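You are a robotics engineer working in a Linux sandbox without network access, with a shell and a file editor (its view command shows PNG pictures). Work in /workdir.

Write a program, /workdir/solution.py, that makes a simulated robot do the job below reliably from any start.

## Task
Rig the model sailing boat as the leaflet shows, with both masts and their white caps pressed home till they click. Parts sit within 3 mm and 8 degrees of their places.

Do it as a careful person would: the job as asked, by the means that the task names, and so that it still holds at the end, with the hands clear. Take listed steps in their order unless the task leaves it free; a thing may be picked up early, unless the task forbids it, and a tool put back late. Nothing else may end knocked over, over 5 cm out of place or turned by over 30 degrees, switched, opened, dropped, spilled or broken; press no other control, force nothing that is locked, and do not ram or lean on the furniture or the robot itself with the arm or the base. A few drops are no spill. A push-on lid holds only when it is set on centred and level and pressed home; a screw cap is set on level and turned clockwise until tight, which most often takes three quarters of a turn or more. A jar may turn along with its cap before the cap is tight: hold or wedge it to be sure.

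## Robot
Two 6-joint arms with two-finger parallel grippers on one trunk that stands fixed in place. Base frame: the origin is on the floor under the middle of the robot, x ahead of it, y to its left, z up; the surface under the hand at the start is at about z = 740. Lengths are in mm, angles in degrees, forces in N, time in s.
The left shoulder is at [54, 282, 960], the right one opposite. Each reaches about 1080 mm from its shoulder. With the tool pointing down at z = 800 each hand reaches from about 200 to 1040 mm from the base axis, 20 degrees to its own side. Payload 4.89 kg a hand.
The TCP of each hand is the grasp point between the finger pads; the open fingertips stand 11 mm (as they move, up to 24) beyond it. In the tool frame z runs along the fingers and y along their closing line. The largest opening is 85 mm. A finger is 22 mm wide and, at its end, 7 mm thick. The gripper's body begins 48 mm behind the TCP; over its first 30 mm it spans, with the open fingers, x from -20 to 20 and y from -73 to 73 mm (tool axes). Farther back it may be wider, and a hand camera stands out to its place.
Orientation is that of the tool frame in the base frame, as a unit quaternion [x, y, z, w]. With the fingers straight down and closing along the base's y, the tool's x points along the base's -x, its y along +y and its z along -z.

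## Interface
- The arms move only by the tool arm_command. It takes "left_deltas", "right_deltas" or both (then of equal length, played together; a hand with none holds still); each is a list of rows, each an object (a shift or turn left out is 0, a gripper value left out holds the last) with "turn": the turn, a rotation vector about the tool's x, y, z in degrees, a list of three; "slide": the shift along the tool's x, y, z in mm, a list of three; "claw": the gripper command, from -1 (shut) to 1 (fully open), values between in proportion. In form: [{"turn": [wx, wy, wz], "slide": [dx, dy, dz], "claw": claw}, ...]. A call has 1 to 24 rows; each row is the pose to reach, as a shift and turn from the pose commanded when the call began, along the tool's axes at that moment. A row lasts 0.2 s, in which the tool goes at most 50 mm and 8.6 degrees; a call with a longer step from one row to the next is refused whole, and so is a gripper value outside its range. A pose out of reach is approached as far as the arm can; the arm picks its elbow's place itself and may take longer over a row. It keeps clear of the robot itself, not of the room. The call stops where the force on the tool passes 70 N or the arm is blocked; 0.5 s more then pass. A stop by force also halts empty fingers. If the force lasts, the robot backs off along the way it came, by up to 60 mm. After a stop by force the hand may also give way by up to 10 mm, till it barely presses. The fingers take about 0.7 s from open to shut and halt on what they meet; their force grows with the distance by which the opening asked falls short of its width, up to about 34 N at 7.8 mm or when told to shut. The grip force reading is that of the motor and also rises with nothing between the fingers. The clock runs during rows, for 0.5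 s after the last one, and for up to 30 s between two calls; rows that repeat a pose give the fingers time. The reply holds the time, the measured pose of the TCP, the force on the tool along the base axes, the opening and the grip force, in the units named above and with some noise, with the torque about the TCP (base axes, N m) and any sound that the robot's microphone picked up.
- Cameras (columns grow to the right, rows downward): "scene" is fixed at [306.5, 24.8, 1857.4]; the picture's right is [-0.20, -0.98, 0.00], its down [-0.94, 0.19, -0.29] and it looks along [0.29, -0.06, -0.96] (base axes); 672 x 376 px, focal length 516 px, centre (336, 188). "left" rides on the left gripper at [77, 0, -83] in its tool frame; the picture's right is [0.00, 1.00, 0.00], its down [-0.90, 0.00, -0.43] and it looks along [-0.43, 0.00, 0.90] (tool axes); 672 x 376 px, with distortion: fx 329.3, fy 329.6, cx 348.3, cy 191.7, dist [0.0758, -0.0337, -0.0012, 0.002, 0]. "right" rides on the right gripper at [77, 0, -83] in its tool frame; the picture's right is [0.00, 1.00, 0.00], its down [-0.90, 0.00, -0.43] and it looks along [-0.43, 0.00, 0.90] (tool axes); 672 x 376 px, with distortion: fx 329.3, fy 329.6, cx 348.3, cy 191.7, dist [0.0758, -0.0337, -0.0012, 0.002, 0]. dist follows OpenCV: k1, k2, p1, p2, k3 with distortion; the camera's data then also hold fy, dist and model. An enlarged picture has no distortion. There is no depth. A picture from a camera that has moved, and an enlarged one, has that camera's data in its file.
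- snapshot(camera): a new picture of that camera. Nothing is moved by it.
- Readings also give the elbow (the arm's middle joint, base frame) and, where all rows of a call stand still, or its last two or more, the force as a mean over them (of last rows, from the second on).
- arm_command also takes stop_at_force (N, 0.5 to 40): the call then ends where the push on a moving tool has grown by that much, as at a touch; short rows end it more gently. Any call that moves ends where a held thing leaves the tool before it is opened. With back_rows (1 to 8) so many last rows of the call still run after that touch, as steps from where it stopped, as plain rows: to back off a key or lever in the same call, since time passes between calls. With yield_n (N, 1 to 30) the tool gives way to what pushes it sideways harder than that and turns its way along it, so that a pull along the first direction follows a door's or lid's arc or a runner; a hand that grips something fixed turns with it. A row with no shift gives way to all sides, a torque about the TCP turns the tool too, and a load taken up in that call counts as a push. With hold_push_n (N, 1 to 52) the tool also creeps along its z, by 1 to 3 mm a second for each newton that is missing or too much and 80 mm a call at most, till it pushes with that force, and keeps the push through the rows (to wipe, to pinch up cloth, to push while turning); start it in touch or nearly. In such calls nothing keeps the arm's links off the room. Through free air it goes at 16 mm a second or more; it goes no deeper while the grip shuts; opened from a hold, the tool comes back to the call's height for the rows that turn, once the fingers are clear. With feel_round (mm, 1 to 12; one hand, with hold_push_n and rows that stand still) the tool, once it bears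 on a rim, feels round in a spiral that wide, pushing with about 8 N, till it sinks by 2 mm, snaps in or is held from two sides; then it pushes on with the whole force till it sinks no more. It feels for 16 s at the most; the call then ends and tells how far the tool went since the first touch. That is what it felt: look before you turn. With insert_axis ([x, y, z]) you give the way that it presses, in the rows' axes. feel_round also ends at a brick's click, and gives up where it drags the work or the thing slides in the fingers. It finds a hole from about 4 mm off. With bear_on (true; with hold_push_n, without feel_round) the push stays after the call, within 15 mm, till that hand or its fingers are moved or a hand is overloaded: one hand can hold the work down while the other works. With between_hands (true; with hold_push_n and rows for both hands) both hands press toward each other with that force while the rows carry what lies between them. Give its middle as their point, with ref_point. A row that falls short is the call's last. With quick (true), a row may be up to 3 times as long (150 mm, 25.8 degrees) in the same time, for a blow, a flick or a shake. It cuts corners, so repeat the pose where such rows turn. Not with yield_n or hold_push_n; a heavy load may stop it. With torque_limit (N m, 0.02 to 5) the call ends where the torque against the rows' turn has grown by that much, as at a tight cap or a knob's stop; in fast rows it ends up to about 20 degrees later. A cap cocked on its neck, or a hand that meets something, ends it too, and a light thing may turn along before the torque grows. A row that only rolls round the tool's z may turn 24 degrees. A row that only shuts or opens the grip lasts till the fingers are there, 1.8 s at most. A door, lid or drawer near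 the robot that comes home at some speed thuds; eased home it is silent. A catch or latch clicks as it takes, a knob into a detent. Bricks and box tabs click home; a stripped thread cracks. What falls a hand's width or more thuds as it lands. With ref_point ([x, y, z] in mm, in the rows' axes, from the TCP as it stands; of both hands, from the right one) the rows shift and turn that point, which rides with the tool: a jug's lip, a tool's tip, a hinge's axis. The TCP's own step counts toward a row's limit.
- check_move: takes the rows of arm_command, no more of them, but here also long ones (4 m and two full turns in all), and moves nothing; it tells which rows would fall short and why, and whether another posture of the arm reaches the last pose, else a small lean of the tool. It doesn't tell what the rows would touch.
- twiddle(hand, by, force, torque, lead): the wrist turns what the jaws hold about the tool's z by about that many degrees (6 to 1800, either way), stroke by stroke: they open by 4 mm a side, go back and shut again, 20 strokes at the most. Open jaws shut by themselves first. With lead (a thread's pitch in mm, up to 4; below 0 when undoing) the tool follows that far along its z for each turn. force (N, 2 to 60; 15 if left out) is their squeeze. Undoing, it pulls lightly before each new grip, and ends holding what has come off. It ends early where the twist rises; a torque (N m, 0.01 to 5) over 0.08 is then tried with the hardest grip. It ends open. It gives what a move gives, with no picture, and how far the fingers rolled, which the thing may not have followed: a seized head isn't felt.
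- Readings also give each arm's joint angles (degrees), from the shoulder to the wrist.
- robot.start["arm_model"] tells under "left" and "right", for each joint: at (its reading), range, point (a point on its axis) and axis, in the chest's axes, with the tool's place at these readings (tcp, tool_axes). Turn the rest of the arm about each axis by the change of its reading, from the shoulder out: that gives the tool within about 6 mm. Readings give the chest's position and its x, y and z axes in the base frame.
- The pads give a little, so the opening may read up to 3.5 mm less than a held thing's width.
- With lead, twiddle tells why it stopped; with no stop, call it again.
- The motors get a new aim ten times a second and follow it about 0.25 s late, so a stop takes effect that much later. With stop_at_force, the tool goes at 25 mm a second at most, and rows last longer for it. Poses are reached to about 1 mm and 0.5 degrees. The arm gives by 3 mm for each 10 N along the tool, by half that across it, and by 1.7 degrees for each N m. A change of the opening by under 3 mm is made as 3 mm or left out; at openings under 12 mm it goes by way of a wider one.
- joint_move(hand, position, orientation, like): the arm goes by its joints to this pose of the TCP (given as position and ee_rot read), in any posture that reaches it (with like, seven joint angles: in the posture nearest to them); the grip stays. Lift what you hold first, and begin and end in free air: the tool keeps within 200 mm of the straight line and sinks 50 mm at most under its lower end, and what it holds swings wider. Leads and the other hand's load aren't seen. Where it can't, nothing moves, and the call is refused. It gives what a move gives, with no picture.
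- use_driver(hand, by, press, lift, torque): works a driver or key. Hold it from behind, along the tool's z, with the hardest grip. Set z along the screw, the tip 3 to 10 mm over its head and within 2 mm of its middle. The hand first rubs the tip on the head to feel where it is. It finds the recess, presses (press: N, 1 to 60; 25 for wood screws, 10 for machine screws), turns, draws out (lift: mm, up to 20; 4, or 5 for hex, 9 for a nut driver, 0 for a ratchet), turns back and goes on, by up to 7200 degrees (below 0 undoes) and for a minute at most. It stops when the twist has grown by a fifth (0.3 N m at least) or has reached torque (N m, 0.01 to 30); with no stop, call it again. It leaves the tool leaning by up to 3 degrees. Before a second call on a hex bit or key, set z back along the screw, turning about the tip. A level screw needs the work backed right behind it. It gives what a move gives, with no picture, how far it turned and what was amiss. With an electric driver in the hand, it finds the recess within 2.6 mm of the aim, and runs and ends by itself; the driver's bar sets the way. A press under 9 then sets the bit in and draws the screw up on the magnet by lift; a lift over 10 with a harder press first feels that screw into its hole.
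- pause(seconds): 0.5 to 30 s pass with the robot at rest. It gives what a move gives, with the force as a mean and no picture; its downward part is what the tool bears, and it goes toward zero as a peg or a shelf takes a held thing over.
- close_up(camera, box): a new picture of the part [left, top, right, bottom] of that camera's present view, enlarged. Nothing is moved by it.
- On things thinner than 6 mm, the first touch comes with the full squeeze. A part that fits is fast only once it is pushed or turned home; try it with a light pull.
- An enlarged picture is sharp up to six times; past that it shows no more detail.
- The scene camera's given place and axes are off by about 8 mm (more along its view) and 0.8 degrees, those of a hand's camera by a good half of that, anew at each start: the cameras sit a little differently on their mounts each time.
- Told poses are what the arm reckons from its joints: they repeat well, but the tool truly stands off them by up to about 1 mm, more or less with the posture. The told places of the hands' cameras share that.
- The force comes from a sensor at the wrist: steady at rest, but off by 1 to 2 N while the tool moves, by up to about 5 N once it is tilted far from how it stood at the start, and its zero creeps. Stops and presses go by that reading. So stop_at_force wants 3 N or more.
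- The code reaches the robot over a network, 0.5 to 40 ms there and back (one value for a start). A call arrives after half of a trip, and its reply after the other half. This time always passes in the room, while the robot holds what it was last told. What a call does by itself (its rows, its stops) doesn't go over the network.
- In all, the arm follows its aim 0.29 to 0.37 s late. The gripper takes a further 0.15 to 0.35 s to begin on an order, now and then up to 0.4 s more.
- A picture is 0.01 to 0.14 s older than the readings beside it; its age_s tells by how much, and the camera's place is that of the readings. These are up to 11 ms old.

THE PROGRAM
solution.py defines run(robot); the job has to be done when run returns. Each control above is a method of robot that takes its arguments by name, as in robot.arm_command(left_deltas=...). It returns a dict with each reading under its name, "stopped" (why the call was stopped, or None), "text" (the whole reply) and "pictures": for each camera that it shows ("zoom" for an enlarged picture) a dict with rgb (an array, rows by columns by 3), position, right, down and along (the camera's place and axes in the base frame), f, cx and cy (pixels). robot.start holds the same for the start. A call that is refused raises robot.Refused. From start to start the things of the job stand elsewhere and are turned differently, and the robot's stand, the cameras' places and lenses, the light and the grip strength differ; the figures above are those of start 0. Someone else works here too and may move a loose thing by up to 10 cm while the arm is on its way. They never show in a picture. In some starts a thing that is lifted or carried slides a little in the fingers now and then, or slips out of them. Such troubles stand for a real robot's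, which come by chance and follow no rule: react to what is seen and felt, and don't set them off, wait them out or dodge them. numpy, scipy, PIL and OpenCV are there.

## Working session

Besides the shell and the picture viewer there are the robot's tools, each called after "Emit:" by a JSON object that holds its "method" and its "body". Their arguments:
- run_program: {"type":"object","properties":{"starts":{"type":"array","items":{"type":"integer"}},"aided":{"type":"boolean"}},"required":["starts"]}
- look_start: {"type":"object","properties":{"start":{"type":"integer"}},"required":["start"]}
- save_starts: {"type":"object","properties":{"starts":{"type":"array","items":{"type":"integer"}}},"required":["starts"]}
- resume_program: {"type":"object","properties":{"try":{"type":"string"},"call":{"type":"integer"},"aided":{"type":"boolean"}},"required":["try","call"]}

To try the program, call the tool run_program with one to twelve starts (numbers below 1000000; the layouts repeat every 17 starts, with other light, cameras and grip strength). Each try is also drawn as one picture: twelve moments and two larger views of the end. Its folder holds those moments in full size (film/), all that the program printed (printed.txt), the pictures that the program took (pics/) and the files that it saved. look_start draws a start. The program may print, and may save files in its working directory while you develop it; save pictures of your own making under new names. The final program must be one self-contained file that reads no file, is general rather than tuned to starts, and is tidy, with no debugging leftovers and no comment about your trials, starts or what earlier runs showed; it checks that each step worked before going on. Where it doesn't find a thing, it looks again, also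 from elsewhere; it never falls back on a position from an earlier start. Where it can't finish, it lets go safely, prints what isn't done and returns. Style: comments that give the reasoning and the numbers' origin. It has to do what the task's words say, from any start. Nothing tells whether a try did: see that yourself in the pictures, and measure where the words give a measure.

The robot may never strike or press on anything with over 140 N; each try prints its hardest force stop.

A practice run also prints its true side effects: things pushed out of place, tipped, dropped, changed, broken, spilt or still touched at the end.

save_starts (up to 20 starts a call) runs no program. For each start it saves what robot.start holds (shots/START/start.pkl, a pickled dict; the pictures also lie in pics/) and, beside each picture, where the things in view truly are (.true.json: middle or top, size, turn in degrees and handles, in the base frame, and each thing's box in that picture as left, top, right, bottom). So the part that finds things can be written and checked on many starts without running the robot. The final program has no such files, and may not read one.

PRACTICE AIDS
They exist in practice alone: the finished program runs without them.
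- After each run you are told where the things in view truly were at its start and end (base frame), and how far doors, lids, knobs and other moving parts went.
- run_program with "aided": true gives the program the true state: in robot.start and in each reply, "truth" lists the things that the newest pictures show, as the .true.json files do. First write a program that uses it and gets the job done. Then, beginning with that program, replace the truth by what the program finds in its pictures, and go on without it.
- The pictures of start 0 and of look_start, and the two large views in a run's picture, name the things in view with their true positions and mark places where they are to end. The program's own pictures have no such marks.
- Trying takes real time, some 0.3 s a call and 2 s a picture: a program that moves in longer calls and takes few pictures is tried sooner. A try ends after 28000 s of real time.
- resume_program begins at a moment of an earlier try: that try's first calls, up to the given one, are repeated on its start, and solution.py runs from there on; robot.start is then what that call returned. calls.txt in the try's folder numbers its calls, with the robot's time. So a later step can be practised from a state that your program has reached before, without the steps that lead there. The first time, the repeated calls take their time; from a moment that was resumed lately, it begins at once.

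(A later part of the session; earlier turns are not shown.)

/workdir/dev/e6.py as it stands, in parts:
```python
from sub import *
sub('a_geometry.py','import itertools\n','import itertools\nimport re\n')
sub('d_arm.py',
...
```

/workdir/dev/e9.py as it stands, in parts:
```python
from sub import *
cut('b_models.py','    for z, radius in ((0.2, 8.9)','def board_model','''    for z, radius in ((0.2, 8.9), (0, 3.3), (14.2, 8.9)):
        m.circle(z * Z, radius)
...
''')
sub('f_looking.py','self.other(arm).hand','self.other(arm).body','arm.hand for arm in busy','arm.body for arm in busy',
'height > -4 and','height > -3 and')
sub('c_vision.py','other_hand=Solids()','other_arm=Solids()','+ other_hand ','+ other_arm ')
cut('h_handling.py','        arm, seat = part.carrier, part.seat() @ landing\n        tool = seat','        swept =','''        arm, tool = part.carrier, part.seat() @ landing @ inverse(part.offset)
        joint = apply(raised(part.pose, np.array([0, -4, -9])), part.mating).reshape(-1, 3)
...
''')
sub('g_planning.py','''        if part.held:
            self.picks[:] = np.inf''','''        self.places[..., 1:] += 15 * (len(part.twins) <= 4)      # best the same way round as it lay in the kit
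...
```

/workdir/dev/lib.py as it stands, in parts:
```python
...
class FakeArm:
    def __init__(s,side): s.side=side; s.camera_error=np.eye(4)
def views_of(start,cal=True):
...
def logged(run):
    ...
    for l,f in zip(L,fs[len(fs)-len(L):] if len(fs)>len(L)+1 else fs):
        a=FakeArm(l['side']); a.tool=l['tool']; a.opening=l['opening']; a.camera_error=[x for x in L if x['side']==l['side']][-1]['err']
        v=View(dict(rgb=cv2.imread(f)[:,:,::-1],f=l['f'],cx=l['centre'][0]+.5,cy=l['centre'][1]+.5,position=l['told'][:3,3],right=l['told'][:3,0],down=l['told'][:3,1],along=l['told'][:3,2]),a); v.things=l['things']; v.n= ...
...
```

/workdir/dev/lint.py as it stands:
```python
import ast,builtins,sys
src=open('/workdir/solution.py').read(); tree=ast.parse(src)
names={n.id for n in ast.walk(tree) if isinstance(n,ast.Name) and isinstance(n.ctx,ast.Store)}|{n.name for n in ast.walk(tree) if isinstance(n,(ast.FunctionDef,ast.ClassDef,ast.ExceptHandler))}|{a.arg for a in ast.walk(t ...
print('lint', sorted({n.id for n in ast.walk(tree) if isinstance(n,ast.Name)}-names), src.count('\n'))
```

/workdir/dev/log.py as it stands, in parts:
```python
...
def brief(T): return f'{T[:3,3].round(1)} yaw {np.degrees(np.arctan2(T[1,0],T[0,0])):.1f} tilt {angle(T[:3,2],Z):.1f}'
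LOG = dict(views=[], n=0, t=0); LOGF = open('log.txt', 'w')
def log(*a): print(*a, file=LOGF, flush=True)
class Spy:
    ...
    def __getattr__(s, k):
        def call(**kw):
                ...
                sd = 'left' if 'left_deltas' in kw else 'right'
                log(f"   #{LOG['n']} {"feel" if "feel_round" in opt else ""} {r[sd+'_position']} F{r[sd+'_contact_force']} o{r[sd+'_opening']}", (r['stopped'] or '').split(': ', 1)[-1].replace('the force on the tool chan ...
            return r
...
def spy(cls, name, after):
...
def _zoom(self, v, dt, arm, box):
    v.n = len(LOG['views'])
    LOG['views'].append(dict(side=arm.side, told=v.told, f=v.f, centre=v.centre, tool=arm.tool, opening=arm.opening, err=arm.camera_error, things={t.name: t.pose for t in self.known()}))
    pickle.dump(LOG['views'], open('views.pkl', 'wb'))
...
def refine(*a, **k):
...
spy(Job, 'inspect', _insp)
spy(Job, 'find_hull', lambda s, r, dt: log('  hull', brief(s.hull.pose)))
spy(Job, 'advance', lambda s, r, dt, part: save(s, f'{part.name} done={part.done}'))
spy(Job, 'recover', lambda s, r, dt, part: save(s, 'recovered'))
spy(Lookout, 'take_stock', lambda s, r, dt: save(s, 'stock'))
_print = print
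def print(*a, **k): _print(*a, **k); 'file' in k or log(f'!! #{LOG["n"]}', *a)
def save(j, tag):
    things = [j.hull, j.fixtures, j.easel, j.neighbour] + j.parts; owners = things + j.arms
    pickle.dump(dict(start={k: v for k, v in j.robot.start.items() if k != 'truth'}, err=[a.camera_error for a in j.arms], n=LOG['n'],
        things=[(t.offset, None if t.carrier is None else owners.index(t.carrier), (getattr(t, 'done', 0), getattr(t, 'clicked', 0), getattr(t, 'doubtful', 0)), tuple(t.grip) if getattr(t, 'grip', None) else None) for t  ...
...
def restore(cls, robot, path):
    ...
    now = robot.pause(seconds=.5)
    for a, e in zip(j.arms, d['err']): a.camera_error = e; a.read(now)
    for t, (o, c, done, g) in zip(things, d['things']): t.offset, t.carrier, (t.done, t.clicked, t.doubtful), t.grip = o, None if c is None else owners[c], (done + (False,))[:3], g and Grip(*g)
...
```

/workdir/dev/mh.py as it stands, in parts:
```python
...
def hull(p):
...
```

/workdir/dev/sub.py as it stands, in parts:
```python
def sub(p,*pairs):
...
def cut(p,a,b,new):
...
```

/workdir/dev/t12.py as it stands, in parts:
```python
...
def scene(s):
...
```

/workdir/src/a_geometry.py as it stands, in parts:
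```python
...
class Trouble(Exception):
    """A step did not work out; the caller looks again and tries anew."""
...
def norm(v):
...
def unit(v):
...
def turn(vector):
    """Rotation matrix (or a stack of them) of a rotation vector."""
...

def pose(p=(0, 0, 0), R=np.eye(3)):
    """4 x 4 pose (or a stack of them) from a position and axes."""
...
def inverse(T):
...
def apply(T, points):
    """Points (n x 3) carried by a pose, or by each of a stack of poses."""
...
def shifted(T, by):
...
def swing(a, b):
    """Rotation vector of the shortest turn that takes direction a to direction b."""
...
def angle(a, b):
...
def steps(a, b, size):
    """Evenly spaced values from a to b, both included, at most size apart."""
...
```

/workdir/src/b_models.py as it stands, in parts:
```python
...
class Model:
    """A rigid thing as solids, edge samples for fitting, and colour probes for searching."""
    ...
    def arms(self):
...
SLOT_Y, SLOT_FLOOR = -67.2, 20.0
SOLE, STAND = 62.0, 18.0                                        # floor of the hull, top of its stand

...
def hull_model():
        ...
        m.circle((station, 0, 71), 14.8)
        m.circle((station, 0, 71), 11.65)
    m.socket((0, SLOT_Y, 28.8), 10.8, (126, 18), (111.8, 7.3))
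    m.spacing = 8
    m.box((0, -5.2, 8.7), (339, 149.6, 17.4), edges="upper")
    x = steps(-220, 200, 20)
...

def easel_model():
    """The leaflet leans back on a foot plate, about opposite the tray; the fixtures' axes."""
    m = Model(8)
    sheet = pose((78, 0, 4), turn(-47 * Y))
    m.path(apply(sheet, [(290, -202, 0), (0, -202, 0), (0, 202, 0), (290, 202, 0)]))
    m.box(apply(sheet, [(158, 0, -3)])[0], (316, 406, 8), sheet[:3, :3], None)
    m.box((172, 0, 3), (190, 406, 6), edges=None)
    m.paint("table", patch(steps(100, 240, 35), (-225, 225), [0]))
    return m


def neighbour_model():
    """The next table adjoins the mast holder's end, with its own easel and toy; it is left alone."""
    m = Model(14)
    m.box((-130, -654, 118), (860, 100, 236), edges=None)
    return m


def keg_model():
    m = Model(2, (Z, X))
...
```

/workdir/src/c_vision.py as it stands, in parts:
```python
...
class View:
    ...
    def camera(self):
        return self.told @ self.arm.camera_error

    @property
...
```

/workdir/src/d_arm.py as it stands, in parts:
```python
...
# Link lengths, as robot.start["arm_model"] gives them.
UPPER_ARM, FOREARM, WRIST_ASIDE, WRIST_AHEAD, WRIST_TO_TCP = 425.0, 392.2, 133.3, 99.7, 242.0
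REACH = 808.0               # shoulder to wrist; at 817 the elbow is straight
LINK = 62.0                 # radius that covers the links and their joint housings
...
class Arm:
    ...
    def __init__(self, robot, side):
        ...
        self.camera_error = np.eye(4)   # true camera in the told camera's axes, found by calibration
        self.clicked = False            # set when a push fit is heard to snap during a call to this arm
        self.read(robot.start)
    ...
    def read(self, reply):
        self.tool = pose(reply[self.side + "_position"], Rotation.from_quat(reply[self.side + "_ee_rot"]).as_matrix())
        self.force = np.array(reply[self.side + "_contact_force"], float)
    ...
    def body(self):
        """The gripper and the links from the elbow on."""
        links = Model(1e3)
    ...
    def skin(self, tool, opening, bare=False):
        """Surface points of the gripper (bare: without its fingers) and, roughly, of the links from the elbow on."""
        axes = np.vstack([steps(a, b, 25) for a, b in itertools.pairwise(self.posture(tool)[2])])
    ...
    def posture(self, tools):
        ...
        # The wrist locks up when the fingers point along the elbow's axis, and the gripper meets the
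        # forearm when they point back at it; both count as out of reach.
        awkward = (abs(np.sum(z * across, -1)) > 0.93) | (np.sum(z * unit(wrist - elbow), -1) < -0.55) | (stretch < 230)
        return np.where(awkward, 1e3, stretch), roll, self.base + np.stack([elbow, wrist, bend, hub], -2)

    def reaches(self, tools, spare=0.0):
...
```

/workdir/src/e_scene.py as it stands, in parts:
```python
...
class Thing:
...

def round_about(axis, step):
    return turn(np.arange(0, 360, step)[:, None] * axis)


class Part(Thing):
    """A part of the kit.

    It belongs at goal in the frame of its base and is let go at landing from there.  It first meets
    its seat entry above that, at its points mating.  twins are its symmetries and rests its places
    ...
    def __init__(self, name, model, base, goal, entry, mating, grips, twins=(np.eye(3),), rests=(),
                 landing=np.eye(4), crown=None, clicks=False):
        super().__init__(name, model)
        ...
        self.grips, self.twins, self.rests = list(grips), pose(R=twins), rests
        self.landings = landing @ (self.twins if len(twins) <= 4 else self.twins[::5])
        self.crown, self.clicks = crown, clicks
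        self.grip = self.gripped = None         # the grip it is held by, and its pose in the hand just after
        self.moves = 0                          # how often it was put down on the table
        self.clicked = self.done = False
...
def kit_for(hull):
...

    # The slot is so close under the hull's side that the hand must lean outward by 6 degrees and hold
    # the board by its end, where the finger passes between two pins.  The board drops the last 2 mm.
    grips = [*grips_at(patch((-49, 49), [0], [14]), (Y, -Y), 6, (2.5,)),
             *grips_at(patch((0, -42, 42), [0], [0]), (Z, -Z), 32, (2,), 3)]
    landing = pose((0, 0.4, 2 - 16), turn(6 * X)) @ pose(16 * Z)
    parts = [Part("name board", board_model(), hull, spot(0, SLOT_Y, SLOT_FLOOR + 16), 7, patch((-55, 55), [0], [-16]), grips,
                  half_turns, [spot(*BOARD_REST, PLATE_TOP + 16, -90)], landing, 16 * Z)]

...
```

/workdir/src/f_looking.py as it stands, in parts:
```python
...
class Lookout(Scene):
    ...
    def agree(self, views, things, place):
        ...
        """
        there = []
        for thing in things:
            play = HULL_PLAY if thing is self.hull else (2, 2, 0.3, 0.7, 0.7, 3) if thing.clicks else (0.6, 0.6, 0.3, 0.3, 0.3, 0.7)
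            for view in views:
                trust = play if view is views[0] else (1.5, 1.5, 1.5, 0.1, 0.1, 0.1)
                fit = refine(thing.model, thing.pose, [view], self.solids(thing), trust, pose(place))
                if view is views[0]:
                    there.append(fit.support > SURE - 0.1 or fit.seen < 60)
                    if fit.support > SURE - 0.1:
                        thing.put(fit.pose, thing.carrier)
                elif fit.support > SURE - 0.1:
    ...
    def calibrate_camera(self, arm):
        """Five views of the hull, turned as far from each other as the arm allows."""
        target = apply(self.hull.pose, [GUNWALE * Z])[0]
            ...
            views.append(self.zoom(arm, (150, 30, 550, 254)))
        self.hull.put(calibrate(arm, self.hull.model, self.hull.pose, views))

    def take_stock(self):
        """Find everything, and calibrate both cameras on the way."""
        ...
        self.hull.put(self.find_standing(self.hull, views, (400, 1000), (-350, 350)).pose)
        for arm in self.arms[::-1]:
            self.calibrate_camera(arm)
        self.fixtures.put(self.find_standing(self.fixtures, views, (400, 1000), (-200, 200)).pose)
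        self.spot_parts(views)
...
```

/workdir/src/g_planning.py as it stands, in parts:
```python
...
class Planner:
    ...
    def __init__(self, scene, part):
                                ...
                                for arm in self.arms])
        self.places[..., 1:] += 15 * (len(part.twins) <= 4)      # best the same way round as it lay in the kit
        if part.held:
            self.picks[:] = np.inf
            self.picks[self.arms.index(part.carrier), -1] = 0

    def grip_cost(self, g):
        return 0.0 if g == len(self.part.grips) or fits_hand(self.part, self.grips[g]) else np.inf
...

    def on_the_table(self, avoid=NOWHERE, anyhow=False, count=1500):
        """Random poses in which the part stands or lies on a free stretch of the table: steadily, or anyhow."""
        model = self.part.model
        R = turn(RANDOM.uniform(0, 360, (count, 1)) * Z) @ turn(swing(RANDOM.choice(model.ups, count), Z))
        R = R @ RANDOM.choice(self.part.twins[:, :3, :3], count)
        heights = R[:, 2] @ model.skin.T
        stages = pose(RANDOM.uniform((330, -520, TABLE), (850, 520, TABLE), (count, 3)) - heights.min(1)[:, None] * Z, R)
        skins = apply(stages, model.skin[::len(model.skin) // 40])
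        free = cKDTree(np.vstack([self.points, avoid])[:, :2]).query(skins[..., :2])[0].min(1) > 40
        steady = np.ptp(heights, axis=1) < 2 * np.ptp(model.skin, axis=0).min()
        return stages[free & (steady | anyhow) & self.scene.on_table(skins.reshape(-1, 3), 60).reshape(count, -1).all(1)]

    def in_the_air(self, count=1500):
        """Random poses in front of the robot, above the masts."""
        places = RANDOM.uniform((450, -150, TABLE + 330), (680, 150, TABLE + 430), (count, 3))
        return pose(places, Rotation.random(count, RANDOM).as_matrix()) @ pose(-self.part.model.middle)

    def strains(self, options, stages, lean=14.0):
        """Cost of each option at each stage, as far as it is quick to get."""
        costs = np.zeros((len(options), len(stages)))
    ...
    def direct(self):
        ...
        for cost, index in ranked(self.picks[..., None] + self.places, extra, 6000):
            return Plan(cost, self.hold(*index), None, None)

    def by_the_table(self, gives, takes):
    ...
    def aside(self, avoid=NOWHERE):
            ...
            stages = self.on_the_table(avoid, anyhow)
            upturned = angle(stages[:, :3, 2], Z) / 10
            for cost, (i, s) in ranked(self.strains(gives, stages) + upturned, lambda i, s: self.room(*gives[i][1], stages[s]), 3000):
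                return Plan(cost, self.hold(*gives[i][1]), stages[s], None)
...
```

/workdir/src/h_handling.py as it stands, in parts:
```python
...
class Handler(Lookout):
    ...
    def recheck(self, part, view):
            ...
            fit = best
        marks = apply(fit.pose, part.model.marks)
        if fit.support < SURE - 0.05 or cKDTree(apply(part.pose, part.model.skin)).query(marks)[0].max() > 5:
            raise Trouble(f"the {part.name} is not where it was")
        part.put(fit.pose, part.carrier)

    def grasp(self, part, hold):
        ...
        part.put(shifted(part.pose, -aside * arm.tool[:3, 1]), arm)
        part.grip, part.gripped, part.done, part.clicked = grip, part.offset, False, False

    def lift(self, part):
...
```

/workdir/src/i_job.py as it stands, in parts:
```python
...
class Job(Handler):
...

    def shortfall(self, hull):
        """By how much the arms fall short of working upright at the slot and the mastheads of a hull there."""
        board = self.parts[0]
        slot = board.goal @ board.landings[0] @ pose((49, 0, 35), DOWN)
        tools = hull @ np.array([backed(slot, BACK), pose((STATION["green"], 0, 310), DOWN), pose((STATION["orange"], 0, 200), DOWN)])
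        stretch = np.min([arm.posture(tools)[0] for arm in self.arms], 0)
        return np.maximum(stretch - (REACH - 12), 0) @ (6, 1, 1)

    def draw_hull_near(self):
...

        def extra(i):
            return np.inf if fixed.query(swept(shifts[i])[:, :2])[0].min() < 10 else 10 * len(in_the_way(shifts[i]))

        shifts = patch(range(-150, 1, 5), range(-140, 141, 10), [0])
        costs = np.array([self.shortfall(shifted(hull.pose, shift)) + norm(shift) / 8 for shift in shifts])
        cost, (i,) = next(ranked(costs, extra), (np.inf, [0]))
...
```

```bash
cd /workdir/dev && cat sub.py && cat > e.py <<'E'
from sub import *
sub('b_models', '''SOLE, STAND = 62.0, 18.0 ''', '''SOLE, STAND = 63.0, 18.0 ''',
'''        m.circle((station, 0, 71), 11.65)
''', '''        m.circle((station, 0, 71), 11.65)
        for R in round_about(Z, 30):
            m.box((station, 0, 67) + 13.2 * R[:, 0], (2.4, 6.6, 8), R, None)
''')
cut('b_models', 'def easel_model():', 'def keg_model():', '''def easel_model():
    """The leaflet, an A3 sheet, leans back on a foot plate about opposite the tray; the fixtures' axes."""
    m = Model(8)
    sheet = pose((77, 0, 4), turn(-60 * Y))
    m.path(apply(sheet, [(300, -210, 0), (0, -210, 0), (0, 210, 0), (300, 210, 0)]))
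    m.box(apply(sheet, [(156, 0, -5)])[0], (312, 424, 10), sheet[:3, :3], None)
    m.box((175, 0, 3), (190, 420, 6), edges=None)
    m.paint("table", patch(steps(90, 210, 30), (-222, 222), [0]))
    return m


def neighbour_model():
    """The next table adjoins the mast holder's end, with its own easel and toy; it is left alone."""
    m = Model(14)
    m.box((-130, -654, 140), (860, 100, 280), edges=None)
    return m


''')
sub('e_scene', '''def round_about(axis, step):
    return turn(np.arange(0, 360, step)[:, None] * axis)


''', '')
sub('a_geometry', '''def pose(p=''', '''def round_about(axis, step):
    return turn(np.arange(0, 360, step)[:, None] * axis)


def pose(p=''')
sub('d_arm', '''UPPER_ARM, FOREARM, WRIST_ASIDE, WRIST_AHEAD, WRIST_TO_TCP = 425.0, 392.2, 133.3, 99.7, 242.0
''', '''UPPER_ARM, FOREARM, WRIST_TO_TCP = 425.0, 392.2, 242.0
UPPER_ARM_ASIDE, WRIST_ASIDE, WRIST_AHEAD = 138.0, 133.3, 99.7
''',
'''        self.clicked = False            # set when''', '''        self.bias = np.zeros(3)         # added to the told places, so that both arms agree
        self.clicked = False            # set when''',
'''        self.tool = pose(reply[self.side + "_position"], Rotation''', '''        self.tool = pose(reply[self.side + "_position"] + self.bias, Rotation''',
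'''"""The gripper and the links from the elbow on."""''', '''"""The gripper and the links."""''',
'''and, roughly, of the links from the elbow on."""''', '''and, roughly, of the links."""''',
'''        # forearm when they point back at it; both count as out of reach.
        awkward = (abs(np.sum(z * across, -1)) > 0.93) | (np.sum(z * unit(wrist - elbow), -1) < -0.55) | (stretch < 230)
        return np.where(awkward, 1e3, stretch), roll, self.base + np.stack([elbow, wrist, bend, hub], -2)
''', '''        # forearm when they point back at it; these, and a tightly folded arm, count like too far a stretch.
        awkward = np.max([500 * (abs(np.sum(z * across, -1)) - 0.93), 300 * (np.sum(z * unit(elbow - wrist), -1) - 0.55), 230 - stretch], 0)
        shoulder = -self.sign * UPPER_ARM_ASIDE * across
        return np.maximum(stretch, REACH + awkward), roll, self.base + np.stack([shoulder, shoulder + elbow, elbow, wrist, bend, hub], -2)
''')
sub('c_vision', '''        return self.told @ self.arm.camera_error
''', '''        return shifted(self.told @ self.arm.camera_error, self.arm.bias)
''')
sub('f_looking', '''        there = []
        for thing in things:
            play = HULL_PLAY if thing is self.hull else (2, 2, 0.3, 0.7, 0.7, 3) if thing.clicks else (0.6, 0.6, 0.3, 0.3, 0.3, 0.7)
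            for view in views:
                trust = play if view is views[0] else (1.5, 1.5, 1.5, 0.1, 0.1, 0.1)
                fit = refine(thing.model, thing.pose, [view], self.solids(thing), trust, pose(place))
''', '''        there = []
        for thing in things:
            play = HULL_PLAY if thing is self.hull else (2, 2, 0.3, 0.7, 0.7, 3) if thing.clicks else (0.6, 0.6, 0.3, 0.3, 0.3, 0.7)
            for view in views:
                trust = np.array(play if view is views[0] else (1.5, 1.5, 1.5, 0.1, 0.1, 0.1))
                fit = refine(thing.model, thing.pose, [view], self.solids(thing), trust, pose(place))
                if fit.support < SURE + 0.08 and fit.seen >= 60:
                    wider = polish(thing.model, thing.pose, [view], self.solids(thing), trust * (2, 2, 1, 1, 1, 1), pose(place), tries=25)
                    fit = wider if wider.support > fit.support + 0.04 else fit
''',
'''        """Five views of the hull, turned as far from each other as the arm allows."""''',
'''        """Five views of the hull, turned as far from each other as the arm allows; returns where they put it."""''',
'''        self.hull.put(calibrate(arm, self.hull.model, self.hull.pose, views))
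''', '''        self.hull.put(calibrate(arm, self.hull.model, self.hull.pose, views))
        return self.hull.pose[:3, 3]
''',
'''        for arm in self.arms[::-1]:
            self.calibrate_camera(arm)
''', '''        places = {arm: self.calibrate_camera(arm) for arm in self.arms[::-1]}
        for arm, place in places.items():
            arm.bias = arm.bias + (places[self.other(arm)] - place) / 2
        self.hull.put(pose(sum(places.values()) / 2, self.hull.pose[:3, :3]))
''')
sub('h_handling', '''        marks = apply(fit.pose, part.model.marks)
        if fit.support < SURE - 0.05 or cKDTree(apply(part.pose, part.model.skin)).query(marks)[0].max() > 5:
            raise Trouble(f"the {part.name} is not where it was")
        part.put(fit.pose, part.carrier)
''', '''        # One picture tells depth poorly, so the fit is slid along the line of sight to the known height.
        middle = apply(fit.pose, [part.model.middle])[0]
        ray = middle - view.eye
        T = shifted(fit.pose, ray * (part.middle[2] - middle[2]) / min(ray[2], -0.5 * norm(ray)))
        if fit.support < SURE - 0.05 or cKDTree(apply(part.pose, part.model.skin)).query(apply(T, part.model.marks))[0].max() > 5:
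            raise Trouble(f"the {part.name} is not where it was")
        part.put(T, part.carrier)
''',
'''        part.grip, part.gripped, part.done, part.clicked = grip, part.offset, False, False
''', '''        part.grip, part.gripped, part.setbacks = grip, part.offset, 0
        part.done = part.clicked = False
''')
sub('e_scene', '''        self.moves = 0                          # how''', '''        self.setbacks = 0                       # troubles since it was gripped
        self.moves = 0                          # how''')
sub('g_planning', '''            return Plan(cost, self.hold(*index), None, None)
''', '''            return Plan(cost + 30 * self.part.held * self.part.setbacks, self.hold(*index), None, None)
''')
cut('g_planning', '    def on_the_table(', '    def in_the_air(', '''    def on_the_table(self, avoid=NOWHERE, anyhow=False, count=1500):
        """Random poses in which the part rests steadily on a free stretch of the table.

        anyhow: in any attitude instead, and as low there as the hand that holds it can come.
        """
        model, yaws = self.part.model, RANDOM.uniform(0, 360, count)
        if anyhow:
            R = tool_axes(RANDOM.normal(size=(count, 3)) * (35, 35, 0), yaws) @ self.part.offset[:3, :3]
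            heights = np.hstack([R[:, 2] @ model.skin.T, R[:, 2] @ apply(self.tools[-1], self.outlines[-1]).T - 4])
        else:
            R = turn(yaws[:, None] * Z) @ turn(swing(RANDOM.choice(model.ups, count), Z)) @ RANDOM.choice(self.part.twins[:, :3, :3], count)
            heights = R[:, 2] @ model.skin.T
        stages = pose(RANDOM.uniform((330, -520, TABLE), (850, 520, TABLE), (count, 3)) - heights.min(1)[:, None] * Z, R)
        skins = apply(stages, model.skin[::len(model.skin) // 40])
        free = cKDTree(np.vstack([self.points, avoid])[:, :2]).query(skins[..., :2])[0].min(1) > 40
        steady = np.ptp(heights, axis=1) < 2 * np.ptp(model.skin, axis=0).min()
        return stages[free & (steady | anyhow) & self.scene.on_table(skins.reshape(-1, 3), 60).reshape(count, -1).all(1)]

''')
sub('g_planning', '''            upturned = angle(stages[:, :3, 2], Z) / 10
            for cost, (i, s) in ranked(self.strains(gives, stages) + upturned, lambda''', '''            unsteady = angle(stages[:, :3, 2], Z) / 10 + (apply(stages, [self.part.model.middle])[:, 0, 2] - TABLE) / 3
            for cost, (i, s) in ranked(self.strains(gives, stages) + unsteady, lambda''')
sub('i_job', '''        if part.held:
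            self.travel(part.carrier, part.carrier.home)
''', '''        if part.held:
            part.setbacks += 1
            part.failures[tuple(part.grip.point)] += 1
            self.travel(part.carrier, part.carrier.home)
''',
'''        slot = board.goal @ board.landings[0] @ pose((49, 0, 35), DOWN)
        tools = hull @ np.array([backed(slot, BACK), pose((STATION["green"], 0, 310), DOWN), pose((STATION["orange"], 0, 200), DOWN)])
        stretch = np.min([arm.posture(tools)[0] for arm in self.arms], 0)
        return np.maximum(stretch - (REACH - 12), 0) @ (6, 1, 1)
''', '''        ends = backed(board.goal @ board.landings[0] @ pose(patch((-49, 49), [0], [35]), DOWN), BACK)
        tools = hull @ np.vstack([ends, pose([(STATION["green"], 0, 310), (STATION["orange"], 0, 200)], DOWN)])
        excess = np.maximum(np.min([arm.posture(tools)[0] for arm in self.arms], 0) - (REACH - 14), 0)
        return 6 * excess[:2].min() + excess[2:].sum()
''',
'''        def extra(i):
            return np.inf if fixed.query(swept(shifts[i])[:, :2])[0].min() < 10 else 10 * len(in_the_way(shifts[i]))

        shifts = patch(range(-150, 1, 5), range(-140, 141, 10), [0])
''', '''        def gap(shift):
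            return fixed.query(swept(shift)[:, :2])[0].min()

        def extra(i):
            return np.inf if gap(shifts[i]) < min(12, gap(0 * Z) - 1) else 10 * len(in_the_way(shifts[i]))

        shifts = patch(range(-150, 21, 5), range(-200, 201, 10), [0])
''')
s=open('log.py').read()
s=s.replace("err=arm.camera_error, things=","err=arm.camera_error, bias=arm.bias, things=").replace("err=[a.camera_error for a in j.arms], n=","err=[a.camera_error for a in j.arms], bias=[a.bias for a in j.arms], n=")
s=s.replace("    for a, e in zip(j.arms, d['err']): a.camera_error = e; a.read(now)","    for a, e, b in zip(j.arms, d['err'], d.get('bias', np.zeros((2, 3)))): a.camera_error = e; a.bias = b; a.read(now)")
s=s.replace("lambda s, r, dt: save(s, 'stock')","lambda s, r, dt: save(s, f'stock bias {s.arms[0].bias}')")
s=s.replace("spy(Job, 'find_hull',","""def _send(s, r, dt, tools, claw=None, **o):
    e = norm(s.tool[:3, 3] - tools[-1][:3, 3])
    if e > 2 and not r['stopped'] and norm(s.force - s.unloaded) < 6 and not o.get('hold_push_n') and (e > 12 or len(tools) < 22): log(f'   short #{LOG["n"]} {s.side} {e:.1f}', s.tool[:3, 3], s.posture(s.tool)[0].round(), s.posture(s.tool)[2][3:].round().tolist())
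spy(Arm, 'send', _send)
spy(Job, 'find_hull',""")
s=s.replace("'F')[:50], *snd","'F')[:60], *snd")
open('log.py','w').write(s)
s=open('lib.py').read()
s=s.replace("s.camera_error=np.eye(4)","s.camera_error=np.eye(4); s.bias=np.zeros(3)").replace("a.camera_error=[x for x in L if x['side']==l['side']][-1]['err']","last=[x for x in L if x['side']==l['side']][-1]; a.camera_error=last['err']; a.bias=last.get('bias',np.zeros(3))")
s+='''
def job_at(run, call):
    """Offline job from a checkpoint, arms at home."""
    g={}; 
    if 'restore' not in globals(): exec(open('/workdir/dev/log.py').read().replace("open('log.txt', 'w')","sys.stdout"),globals())
    path=f'/workdir/runs/{run.replace("s","_start")}/state_{call}.pkl'; S=pickle.load(open(path,'rb'))
    class R:
        start=S['start']
        def pause(s,**k): return S['start']
    j=restore(Job,R(),path)
    for a in j.arms: a.tool=a.home
    return j
'''
open('lib.py','w').write(s)
E
python3 e.py && cat > q.py <<'E'
from lib import *
for run,c in (('021s18',75),('021s18',149),('021s20',80)):
    j=job_at(run,c); print(run,brief(j.hull.pose),'shortfall',j.shortfall(j.hull.pose))
    j.carry_out=lambda part,plan: (print('aside',part.name,plan.stage[:3,3]),part.put(plan.stage)); j.find=lambda p:0
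    def drag(s): print('shift',s); j.hull.put(shifted(j.hull.pose,s)); print('left',j.shortfall(j.hull.pose))
    j.drag_hull=drag; t=time.time(); j.draw_hull_near(); print(time.time()-t)
    try: Planner(j,j.parts[0]).best()
    except Trouble as e: print(e)
E
python3 q.py
```

```text
def sub(p,*pairs):
    p='/workdir/src/'+p; s=open(p).read()
    for a,b in zip(pairs[::2],pairs[1::2]):
        assert s.count(a)==1,(p,a,s.count(a)); s=s.replace(a,b)
    open(p,'w').write(s)
def cut(p,a,b,new):
    p='/workdir/src/'+p; s=open(p).read(); i=s.index(a); j=len(s) if b is None else s.index(b,i); open(p,'w').write(s[:i]+new+s[j:])
234 left [928.   387.85 814.98] [-0.02 -0.47 -0.88] [786. 779. 773.] [107. 106. 105.] [[436.0, 514.0, 1135.0], [806.0, 607.0, 1044.0], [838.0, 478.0, 1044.0], [934.0, 502.0, 1028.0]]
241 left [930.94 388.33 817.09] [ 0.   -0.47 -0.88] [781. 775. 770.] [108. 107. 106.] [[433.0, 515.0, 1140.0], [802.0, 608.0, 1043.0], [835.0, 479.0, 1043.0], [930.0, 503.0, 1030.0]]
248 left [929.65 388.25 816.11] [-0.02 -0.47 -0.88] [785. 779. 773.] [107. 106. 105.] [[435.0, 514.0, 1136.0], [805.0, 606.0, 1045.0], [838.0, 477.0, 1045.0], [933.0, 501.0, 1030.0]]
255 left [930.1  388.16 815.98] [-0.02 -0.47 -0.88] [788. 781. 776.] [107. 106. 106.] [[437.0, 514.0, 1132.0], [808.0, 607.0, 1045.0], [840.0, 478.0, 1045.0], [936.0, 502.0, 1029.0]]
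262 left [919.68 321.58 805.67] [ 0.46  0.47 -0.75] [659. 668. 678.] [-90. -89. -88.] [[423.0, 382.0, 1177.0], [734.0, 350.0, 940.0], [721.0, 218.0, 940.0], [808.0, 209.0, 988.0]]
20_start17 [795. 795. 795. 795. 796. 796.]
20_start19 [791. 791. 795. 795. 795. 795.]
21_start18 [ 799.  801.  806.  808.  812. 1000.]
21_start20 [794. 795. 796. 796. 800. 800.]
21_start21 [ 796.  796. 1000. 1000. 1000. 1000.]
21_start22 [796. 796. 798. 799. 801. 804.]
21_start24 [793. 794. 794. 794. 794. 799.]
21_start25 [779. 794. 794. 794. 794. 799.]Traceback (most recent call last):
  File "/workdir/dev/e.py", line 2, in <module>
    sub('b_models', '''SOLE, STAND = 62.0, 18.0 ''', '''SOLE, STAND = 63.0, 18.0 ''',
    ~~~^^^^^^^^^^^^^^^^^^^^^^^^^^^^^^^^^^^^^^^^^^^^^^^^^^^^^^^^^^^^^^^^^^^^^^^^^^^^^^
    '''        m.circle((station, 0, 71), 11.65)
    ^^^^^^^^^^^^^^^^^^^^^^^^^^^^^^^^^^^^^^^^^^^^
    ...<2 lines>...
                m.box((station, 0, 67) + 13.2 * R[:, 0], (2.4, 6.6, 8), R, None)
                ^^^^^^^^^^^^^^^^^^^^^^^^^^^^^^^^^^^^^^^^^^^^^^^^^^^^^^^^^^^^^^^^
    ''')
    ^^^^
  File "/workdir/dev/sub.py", line 2, in sub
    p='/workdir/src/'+p; s=open(p).read()
                           ~~~~^^^
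FileNotFoundError: [Errno 2] No such file or directory: '/workdir/src/b_models'
```

```bash
cd /workdir/dev && sed -i "s#p='/workdir/src/'+p;#p='/workdir/src/'+p.removesuffix('.py')+'.py';#" sub.py && python3 e.py && cat > q.py <<'E'
from lib import *
for run,c in (('021s18',75),('021s18',149),('021s20',80)):
    j=job_at(run,c); print(run,brief(j.hull.pose),'shortfall',j.shortfall(j.hull.pose))
    j.carry_out=lambda part,plan: (print('aside',part.name,plan.stage[:3,3]),part.put(plan.stage)); j.find=lambda p:0
    def drag(s): print('shift',s); j.hull.put(shifted(j.hull.pose,s)); print('left',j.shortfall(j.hull.pose))
    j.drag_hull=drag; t=time.time(); j.draw_hull_near(); print(time.time()-t)
    try: Planner(j,j.parts[0]).best()
    except Trouble as e: print(e)
E
python3 q.py
```

```text
021s18 [902.6 -19.3 740.4] yaw 93.7 tilt 0.1 shortfall 856.2810745233287
aside aft keg [478.63 343.81 758.  ]
aside forward keg [ 578.37 -380.71  758.  ]
aside mainsail's cap [504.5  442.48 740.  ]
shift [-85.  60.   0.]
left 187.49364268110298
50.14000129699707
the name board's place is out of reach or blocked
021s18 [815.4  46.1 741.4] yaw 97.5 tilt 0.3 shortfall 136.6536486545424
shift [-5. 30.  0.]
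left 50.13305063105395
29.78890299797058
 plan name board cost 13 0s left pt [49.  0. 14.] w6 c0 tilt 2  left pt [49.  0. 14.] w6 c0 tilt 6
021s20 [920.1 -90.8 740.3] yaw -79.4 tilt 0.4 shortfall 74.60424244022227
shift [-70. -40.   0.]
left 0.0
0.6110038757324219
 plan name board cost 8 1s right pt [49.  0. 14.] w6 c0 tilt 0  right pt [49.  0. 14.] w6 c0 tilt 6
```

```bash
cd /workdir/dev && cat > q.py <<'E'
from lib import *
h=Thing('hull',hull_model()); h.put(np.eye(4)); b=kit_for(h)[0]
for pt in (49,-49,30,-30):
  for lean in (4,6,8,10):
    L=b.goal@pose((0,0.4,2-16),turn(lean*X))@pose(16*Z); row=[]
    for g in grips_at([(pt,0,14)],(Y,),6,(2.5,)):
        t=np.degrees(np.arctan2(g.tool[0,2],-g.tool[2,2]))
        if abs(t)>61: continue
        T=L@g.tool; tools=np.vstack([backed(T,(0,12,35,60)),raised(T,(11,32))]); S=gripper_model(13).solids
        row.append((round(t),round(float(min(S.gap(apply(inverse(x),h.model.skin),9) for x in tools)),1)))
    print(pt,lean,sorted(row))
E
python3 q.py
```

```text
49 4 [(-60, -9.5), (-45, -4.1), (-30, -4.0), (-15, -4.0), (0, 0.1), (15, -3.9), (30, -3.8), (45, -6.0), (60, -6.6)]
49 6 [(-60, -9.4), (-45, -4.1), (-30, -2.0), (-15, -1.9), (0, 1.3), (15, -3.6), (30, -3.6), (45, -8.3), (60, -7.8)]
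49 8 [(-60, -9.6), (-45, -3.7), (-30, -0.3), (-15, 0.1), (0, 2.5), (15, -3.0), (30, -3.3), (45, -8.2), (60, -10.0)]
49 10 [(-60, -8.8), (-45, -3.2), (-30, 0.8), (-15, 1.1), (0, 2.5), (15, -2.2), (30, -2.8), (45, -8.1), (60, -9.9)]
-49 4 [(-60, -7.2), (-45, -5.9), (-30, -4.0), (-15, -3.8), (0, -1.5), (15, -3.8), (30, -3.9), (45, -7.6), (60, -9.5)]
-49 6 [(-60, -9.6), (-45, -6.9), (-30, -3.8), (-15, -3.9), (0, -1.5), (15, -3.8), (30, -3.8), (45, -8.6), (60, -9.8)]
-49 8 [(-60, -9.2), (-45, -8.2), (-30, -3.2), (-15, -3.2), (0, -1.5), (15, -3.2), (30, -3.5), (45, -8.7), (60, -10.0)]
-49 10 [(-60, -9.4), (-45, -9.5), (-30, -1.9), (-15, -2.1), (0, 0.0), (15, -2.6), (30, -2.7), (45, -9.7), (60, -9.4)]
30 4 [(-60, -9.9), (-45, -8.2), (-30, -5.5), (-15, -3.8), (0, -3.8), (15, -3.8), (30, -6.7), (45, -4.6), (60, -13.1)]
30 6 [(-60, -9.5), (-45, -8.5), (-30, -5.1), (-15, -3.1), (0, -3.8), (15, -3.1), (30, -7.1), (45, -6.1), (60, -12.3)]
30 8 [(-60, -9.2), (-45, -7.1), (-30, -4.6), (-15, -1.0), (0, -2.0), (15, -1.0), (30, -7.3), (45, -6.8), (60, -11.5)]
30 10 [(-60, -9.6), (-45, -6.2), (-30, -4.0), (-15, 1.0), (0, -0.0), (15, 1.0), (30, -7.5), (45, -7.7), (60, -9.9)]
-30 4 [(-60, -9.9), (-45, -4.6), (-30, -5.1), (-15, -1.3), (0, -3.6), (15, -3.9), (30, -6.7), (45, -6.6), (60, -10.8)]
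-30 6 [(-60, -9.0), (-45, -5.2), (-30, -6.0), (-15, -1.1), (0, -3.7), (15, -4.0), (30, -6.3), (45, -8.0), (60, -9.7)]
-30 8 [(-60, -9.8), (-45, -4.5), (-30, -6.8), (-15, -0.8), (0, -3.1), (15, -3.0), (30, -7.1), (45, -8.9), (60, -9.8)]
-30 10 [(-60, -9.3), (-45, -4.8), (-30, -6.8), (-15, -0.5), (0, -0.9), (15, -0.9), (30, -6.5), (45, -9.7), (60, -9.4)]
```

```bash
cd /workdir/dev && cat > e.py <<'E'
from sub import *
sub('i_job', '''        ends = backed(board.goal @ board.landings[0] @ pose(patch((-49, 49), [0], [35]), DOWN), BACK)
        tools = hull @ np.vstack([ends, pose([(STATION["green"], 0, 310), (STATION["orange"], 0, 200)], DOWN)])
        excess = np.maximum(np.min([arm.posture(tools)[0] for arm in self.arms], 0) - (REACH - 14), 0)
        return 6 * excess[:2].min() + excess[2:].sum()
''', '''        slot = board.goal @ board.landings[0] @ pose((49, 0, 35), DOWN)
        tools = hull @ np.array([backed(slot, BACK), pose((STATION["green"], 0, 310), DOWN), pose((STATION["orange"], 0, 200), DOWN)])
        stretch = np.min([arm.posture(tools)[0] for arm in self.arms], 0)
        return np.maximum(stretch - (REACH - 12), 0) @ (6, 1, 1)
''',
'''            return fixed.query(swept(shift)[:, :2])[0].min()
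''', '''            return fixed.query(swept(shift)[:, :2], distance_upper_bound=20)[0].min()
''',
'''            return np.inf if gap(shifts[i]) < min(12, gap(0 * Z) - 1) else''', '''            return np.inf if gap(shifts[i]) < least_gap else''',
'''        shifts = patch(range(-150, 21, 5), range(-200, 201, 10), [0])
''', '''        shifts, least_gap = patch(range(-150, 21, 5), range(-200, 201, 10), [0]), min(12, gap(0 * Z) - 1)
''')
sub('e_scene', '''is let go at landing from there.''', '''is let go at one of its landings from there.''',
'''                 landing=np.eye(4), crown=None''', '''                 landings=(np.eye(4),), crown=None''',
'''        self.landings = landing @ (self.twins if len(twins) <= 4 else self.twins[::5])
''', '''        self.landings = np.vstack([landing @ (self.twins if len(twins) <= 4 else self.twins[::5]) for landing in landings])
''',
'''    # The slot is so close under the hull's side that the hand must lean outward by 6 degrees and hold
    # the board by its end, where the finger passes between two pins.  The board drops the last 2 mm.
''', '''    # The slot is so close under the hull's side that the hand must lean outward by 6 degrees and hold
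    # the board by its end, where the finger passes between two pins.  The board drops the last 2 mm.
    # Leaning by 10 it goes in less deep, but the hand may then slant toward the bow, which adds reach.
''',
'''    landing = pose((0, 0.4, 2 - 16), turn(6 * X)) @ pose(16 * Z)
''', '''    landings = [pose((0, 0.4, drop - 16), turn(lean * X)) @ pose(16 * Z) for lean, drop in ((6, 2), (10, 4.5))]
''', '''-90)], landing, 16 * Z)]''', '''-90)], landings, 16 * Z)]''')
sub('g_planning', '''      # best the same way round as it lay in the kit''', '''      # the first landing is the proper one''')
E
python3 e.py; python3 q2.py 2>/dev/null; cat > q.py <<'E'
from lib import *
for run,c in (('021s18',75),('021s18',149)):
    j=job_at(run,c); print(run,brief(j.hull.pose),'shortfall',j.shortfall(j.hull.pose))
    j.carry_out=lambda part,plan: part.put(plan.stage); j.find=lambda p:0
    def drag(s): print('shift',s); j.hull.put(shifted(j.hull.pose,s)); print('left',j.shortfall(j.hull.pose))
    try: Planner(j,j.parts[0]).best()
    except Trouble as e: print(e)
    j.drag_hull=drag; t=time.time(); j.draw_hull_near(); print(time.time()-t)
    try: Planner(j,j.parts[0]).best()
    except Trouble as e: print(e)
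for run,c in (('021s25',170),('021s20',409)):
    c=min((int(f.split('_')[-1][:-4]) for f in glob.glob(f'/workdir/runs/{run.replace("s","_start")}/state*')),key=lambda n:abs(n-c)); j=job_at(run,c); p=[p for p in j.parts if p.held][0]
    for p.setbacks in (1,2):
        try: Planner(j,p).best()
        except Trouble as e: print(e)
    a=Planner(j,p).aside(); print('aside',a.cost,brief(a.stage))
# easel fits
ims=[]
for run in ('021s18','021s20','021s22','021s21','021s24','021s25'):
    V=logged(run); F=V[40].things['fixtures']; m=easel_model(); ys=steps(-80,80,2); r=rate(m,F@pose(patch([0],ys,[0])),masks_for(V[:20]),3); print(run,ys[r.argmax()],r.max().round(2),np.median(r).round(2))
E
python3 q.py
```

```text
021s18 [902.6 -19.3 740.4] yaw 93.7 tilt 0.1 shortfall 860.6350469795948
the name board's place is out of reach or blocked
shift [-85.  60.   0.]
left 175.49364268110298
23.157411575317383
 plan name board cost 30 1s left pt [-49.   0.  14.] w6 c0 tilt 29  left pt [-49.   0.  14.] w6 c0 tilt 31
021s18 [815.4  46.1 741.4] yaw 97.5 tilt 0.3 shortfall 124.6536486545424
 plan name board cost 24 1s left pt [-49.   0.  14.] w6 c0 tilt 14  left pt [-49.   0.  14.] w6 c0 tilt 18
shift [-5. 30.  0.]
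left 38.13305063105395
9.002801895141602
 plan name board cost 13 0s left pt [49.  0. 14.] w6 c0 tilt 2  left pt [49.  0. 14.] w6 c0 tilt 6
 plan aft keg cost 40 86s right pt [-0. -0. -7.] w22 c0 tilt 0 stage [389.5  99.6 758. ] yaw 111.8 tilt 0.0 
 plan aft keg cost 40 88s right pt [-0. -0. -7.] w22 c0 tilt 0 stage [448.1 -95.8 758. ] yaw -17.4 tilt 0.0 
aside 6.000176597323024 [386.4 153.9 758. ] yaw 151.6 tilt 0.0
 plan pole 3 cost 55 3s left pt [ 0. 70.  0.] w11 c23 tilt 0  left pt [ 0. 70.  0.] w11 c23 tilt 44
 plan pole 3 cost 85 4s left pt [ 0. 70.  0.] w11 c23 tilt 0  left pt [ 0. 70.  0.] w11 c23 tilt 44
aside 19.153124619686174 [566.3 236.9 750.2] yaw 78.4 tilt 44.5
021s18 40.0 1.62 0.84
021s20 -18.0 1.84 0.97
021s22 10.0 1.98 1.09
021s21 10.0 2.01 1.13
021s24 10.0 2.0 1.16
021s25 16.0 1.8 0.96
```

```bash
cd /workdir/dev && cat > e.py <<'E'
from sub import *
sub('g_planning', '''        self.places[..., 1:] += 15 * (len(part.twins) <= 4)      # the first landing is the proper one
''', '''        if len(part.twins) <= 4:        # best by the first landing, and the same way round as it lay in the kit
            t = np.arange(len(part.landings))
            self.places += 8 * (t >= len(part.twins)) + 15 * (t % len(part.twins) > 0)
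''')
E
python3 e.py; cat b.sh; ./b.sh run3
```

```text
#!/bin/sh
cd /workdir && cat src/*.py dev/log.py dev/${1:-run2}.py > solution.py && python3 dev/lint.py
lint [] 2287
```

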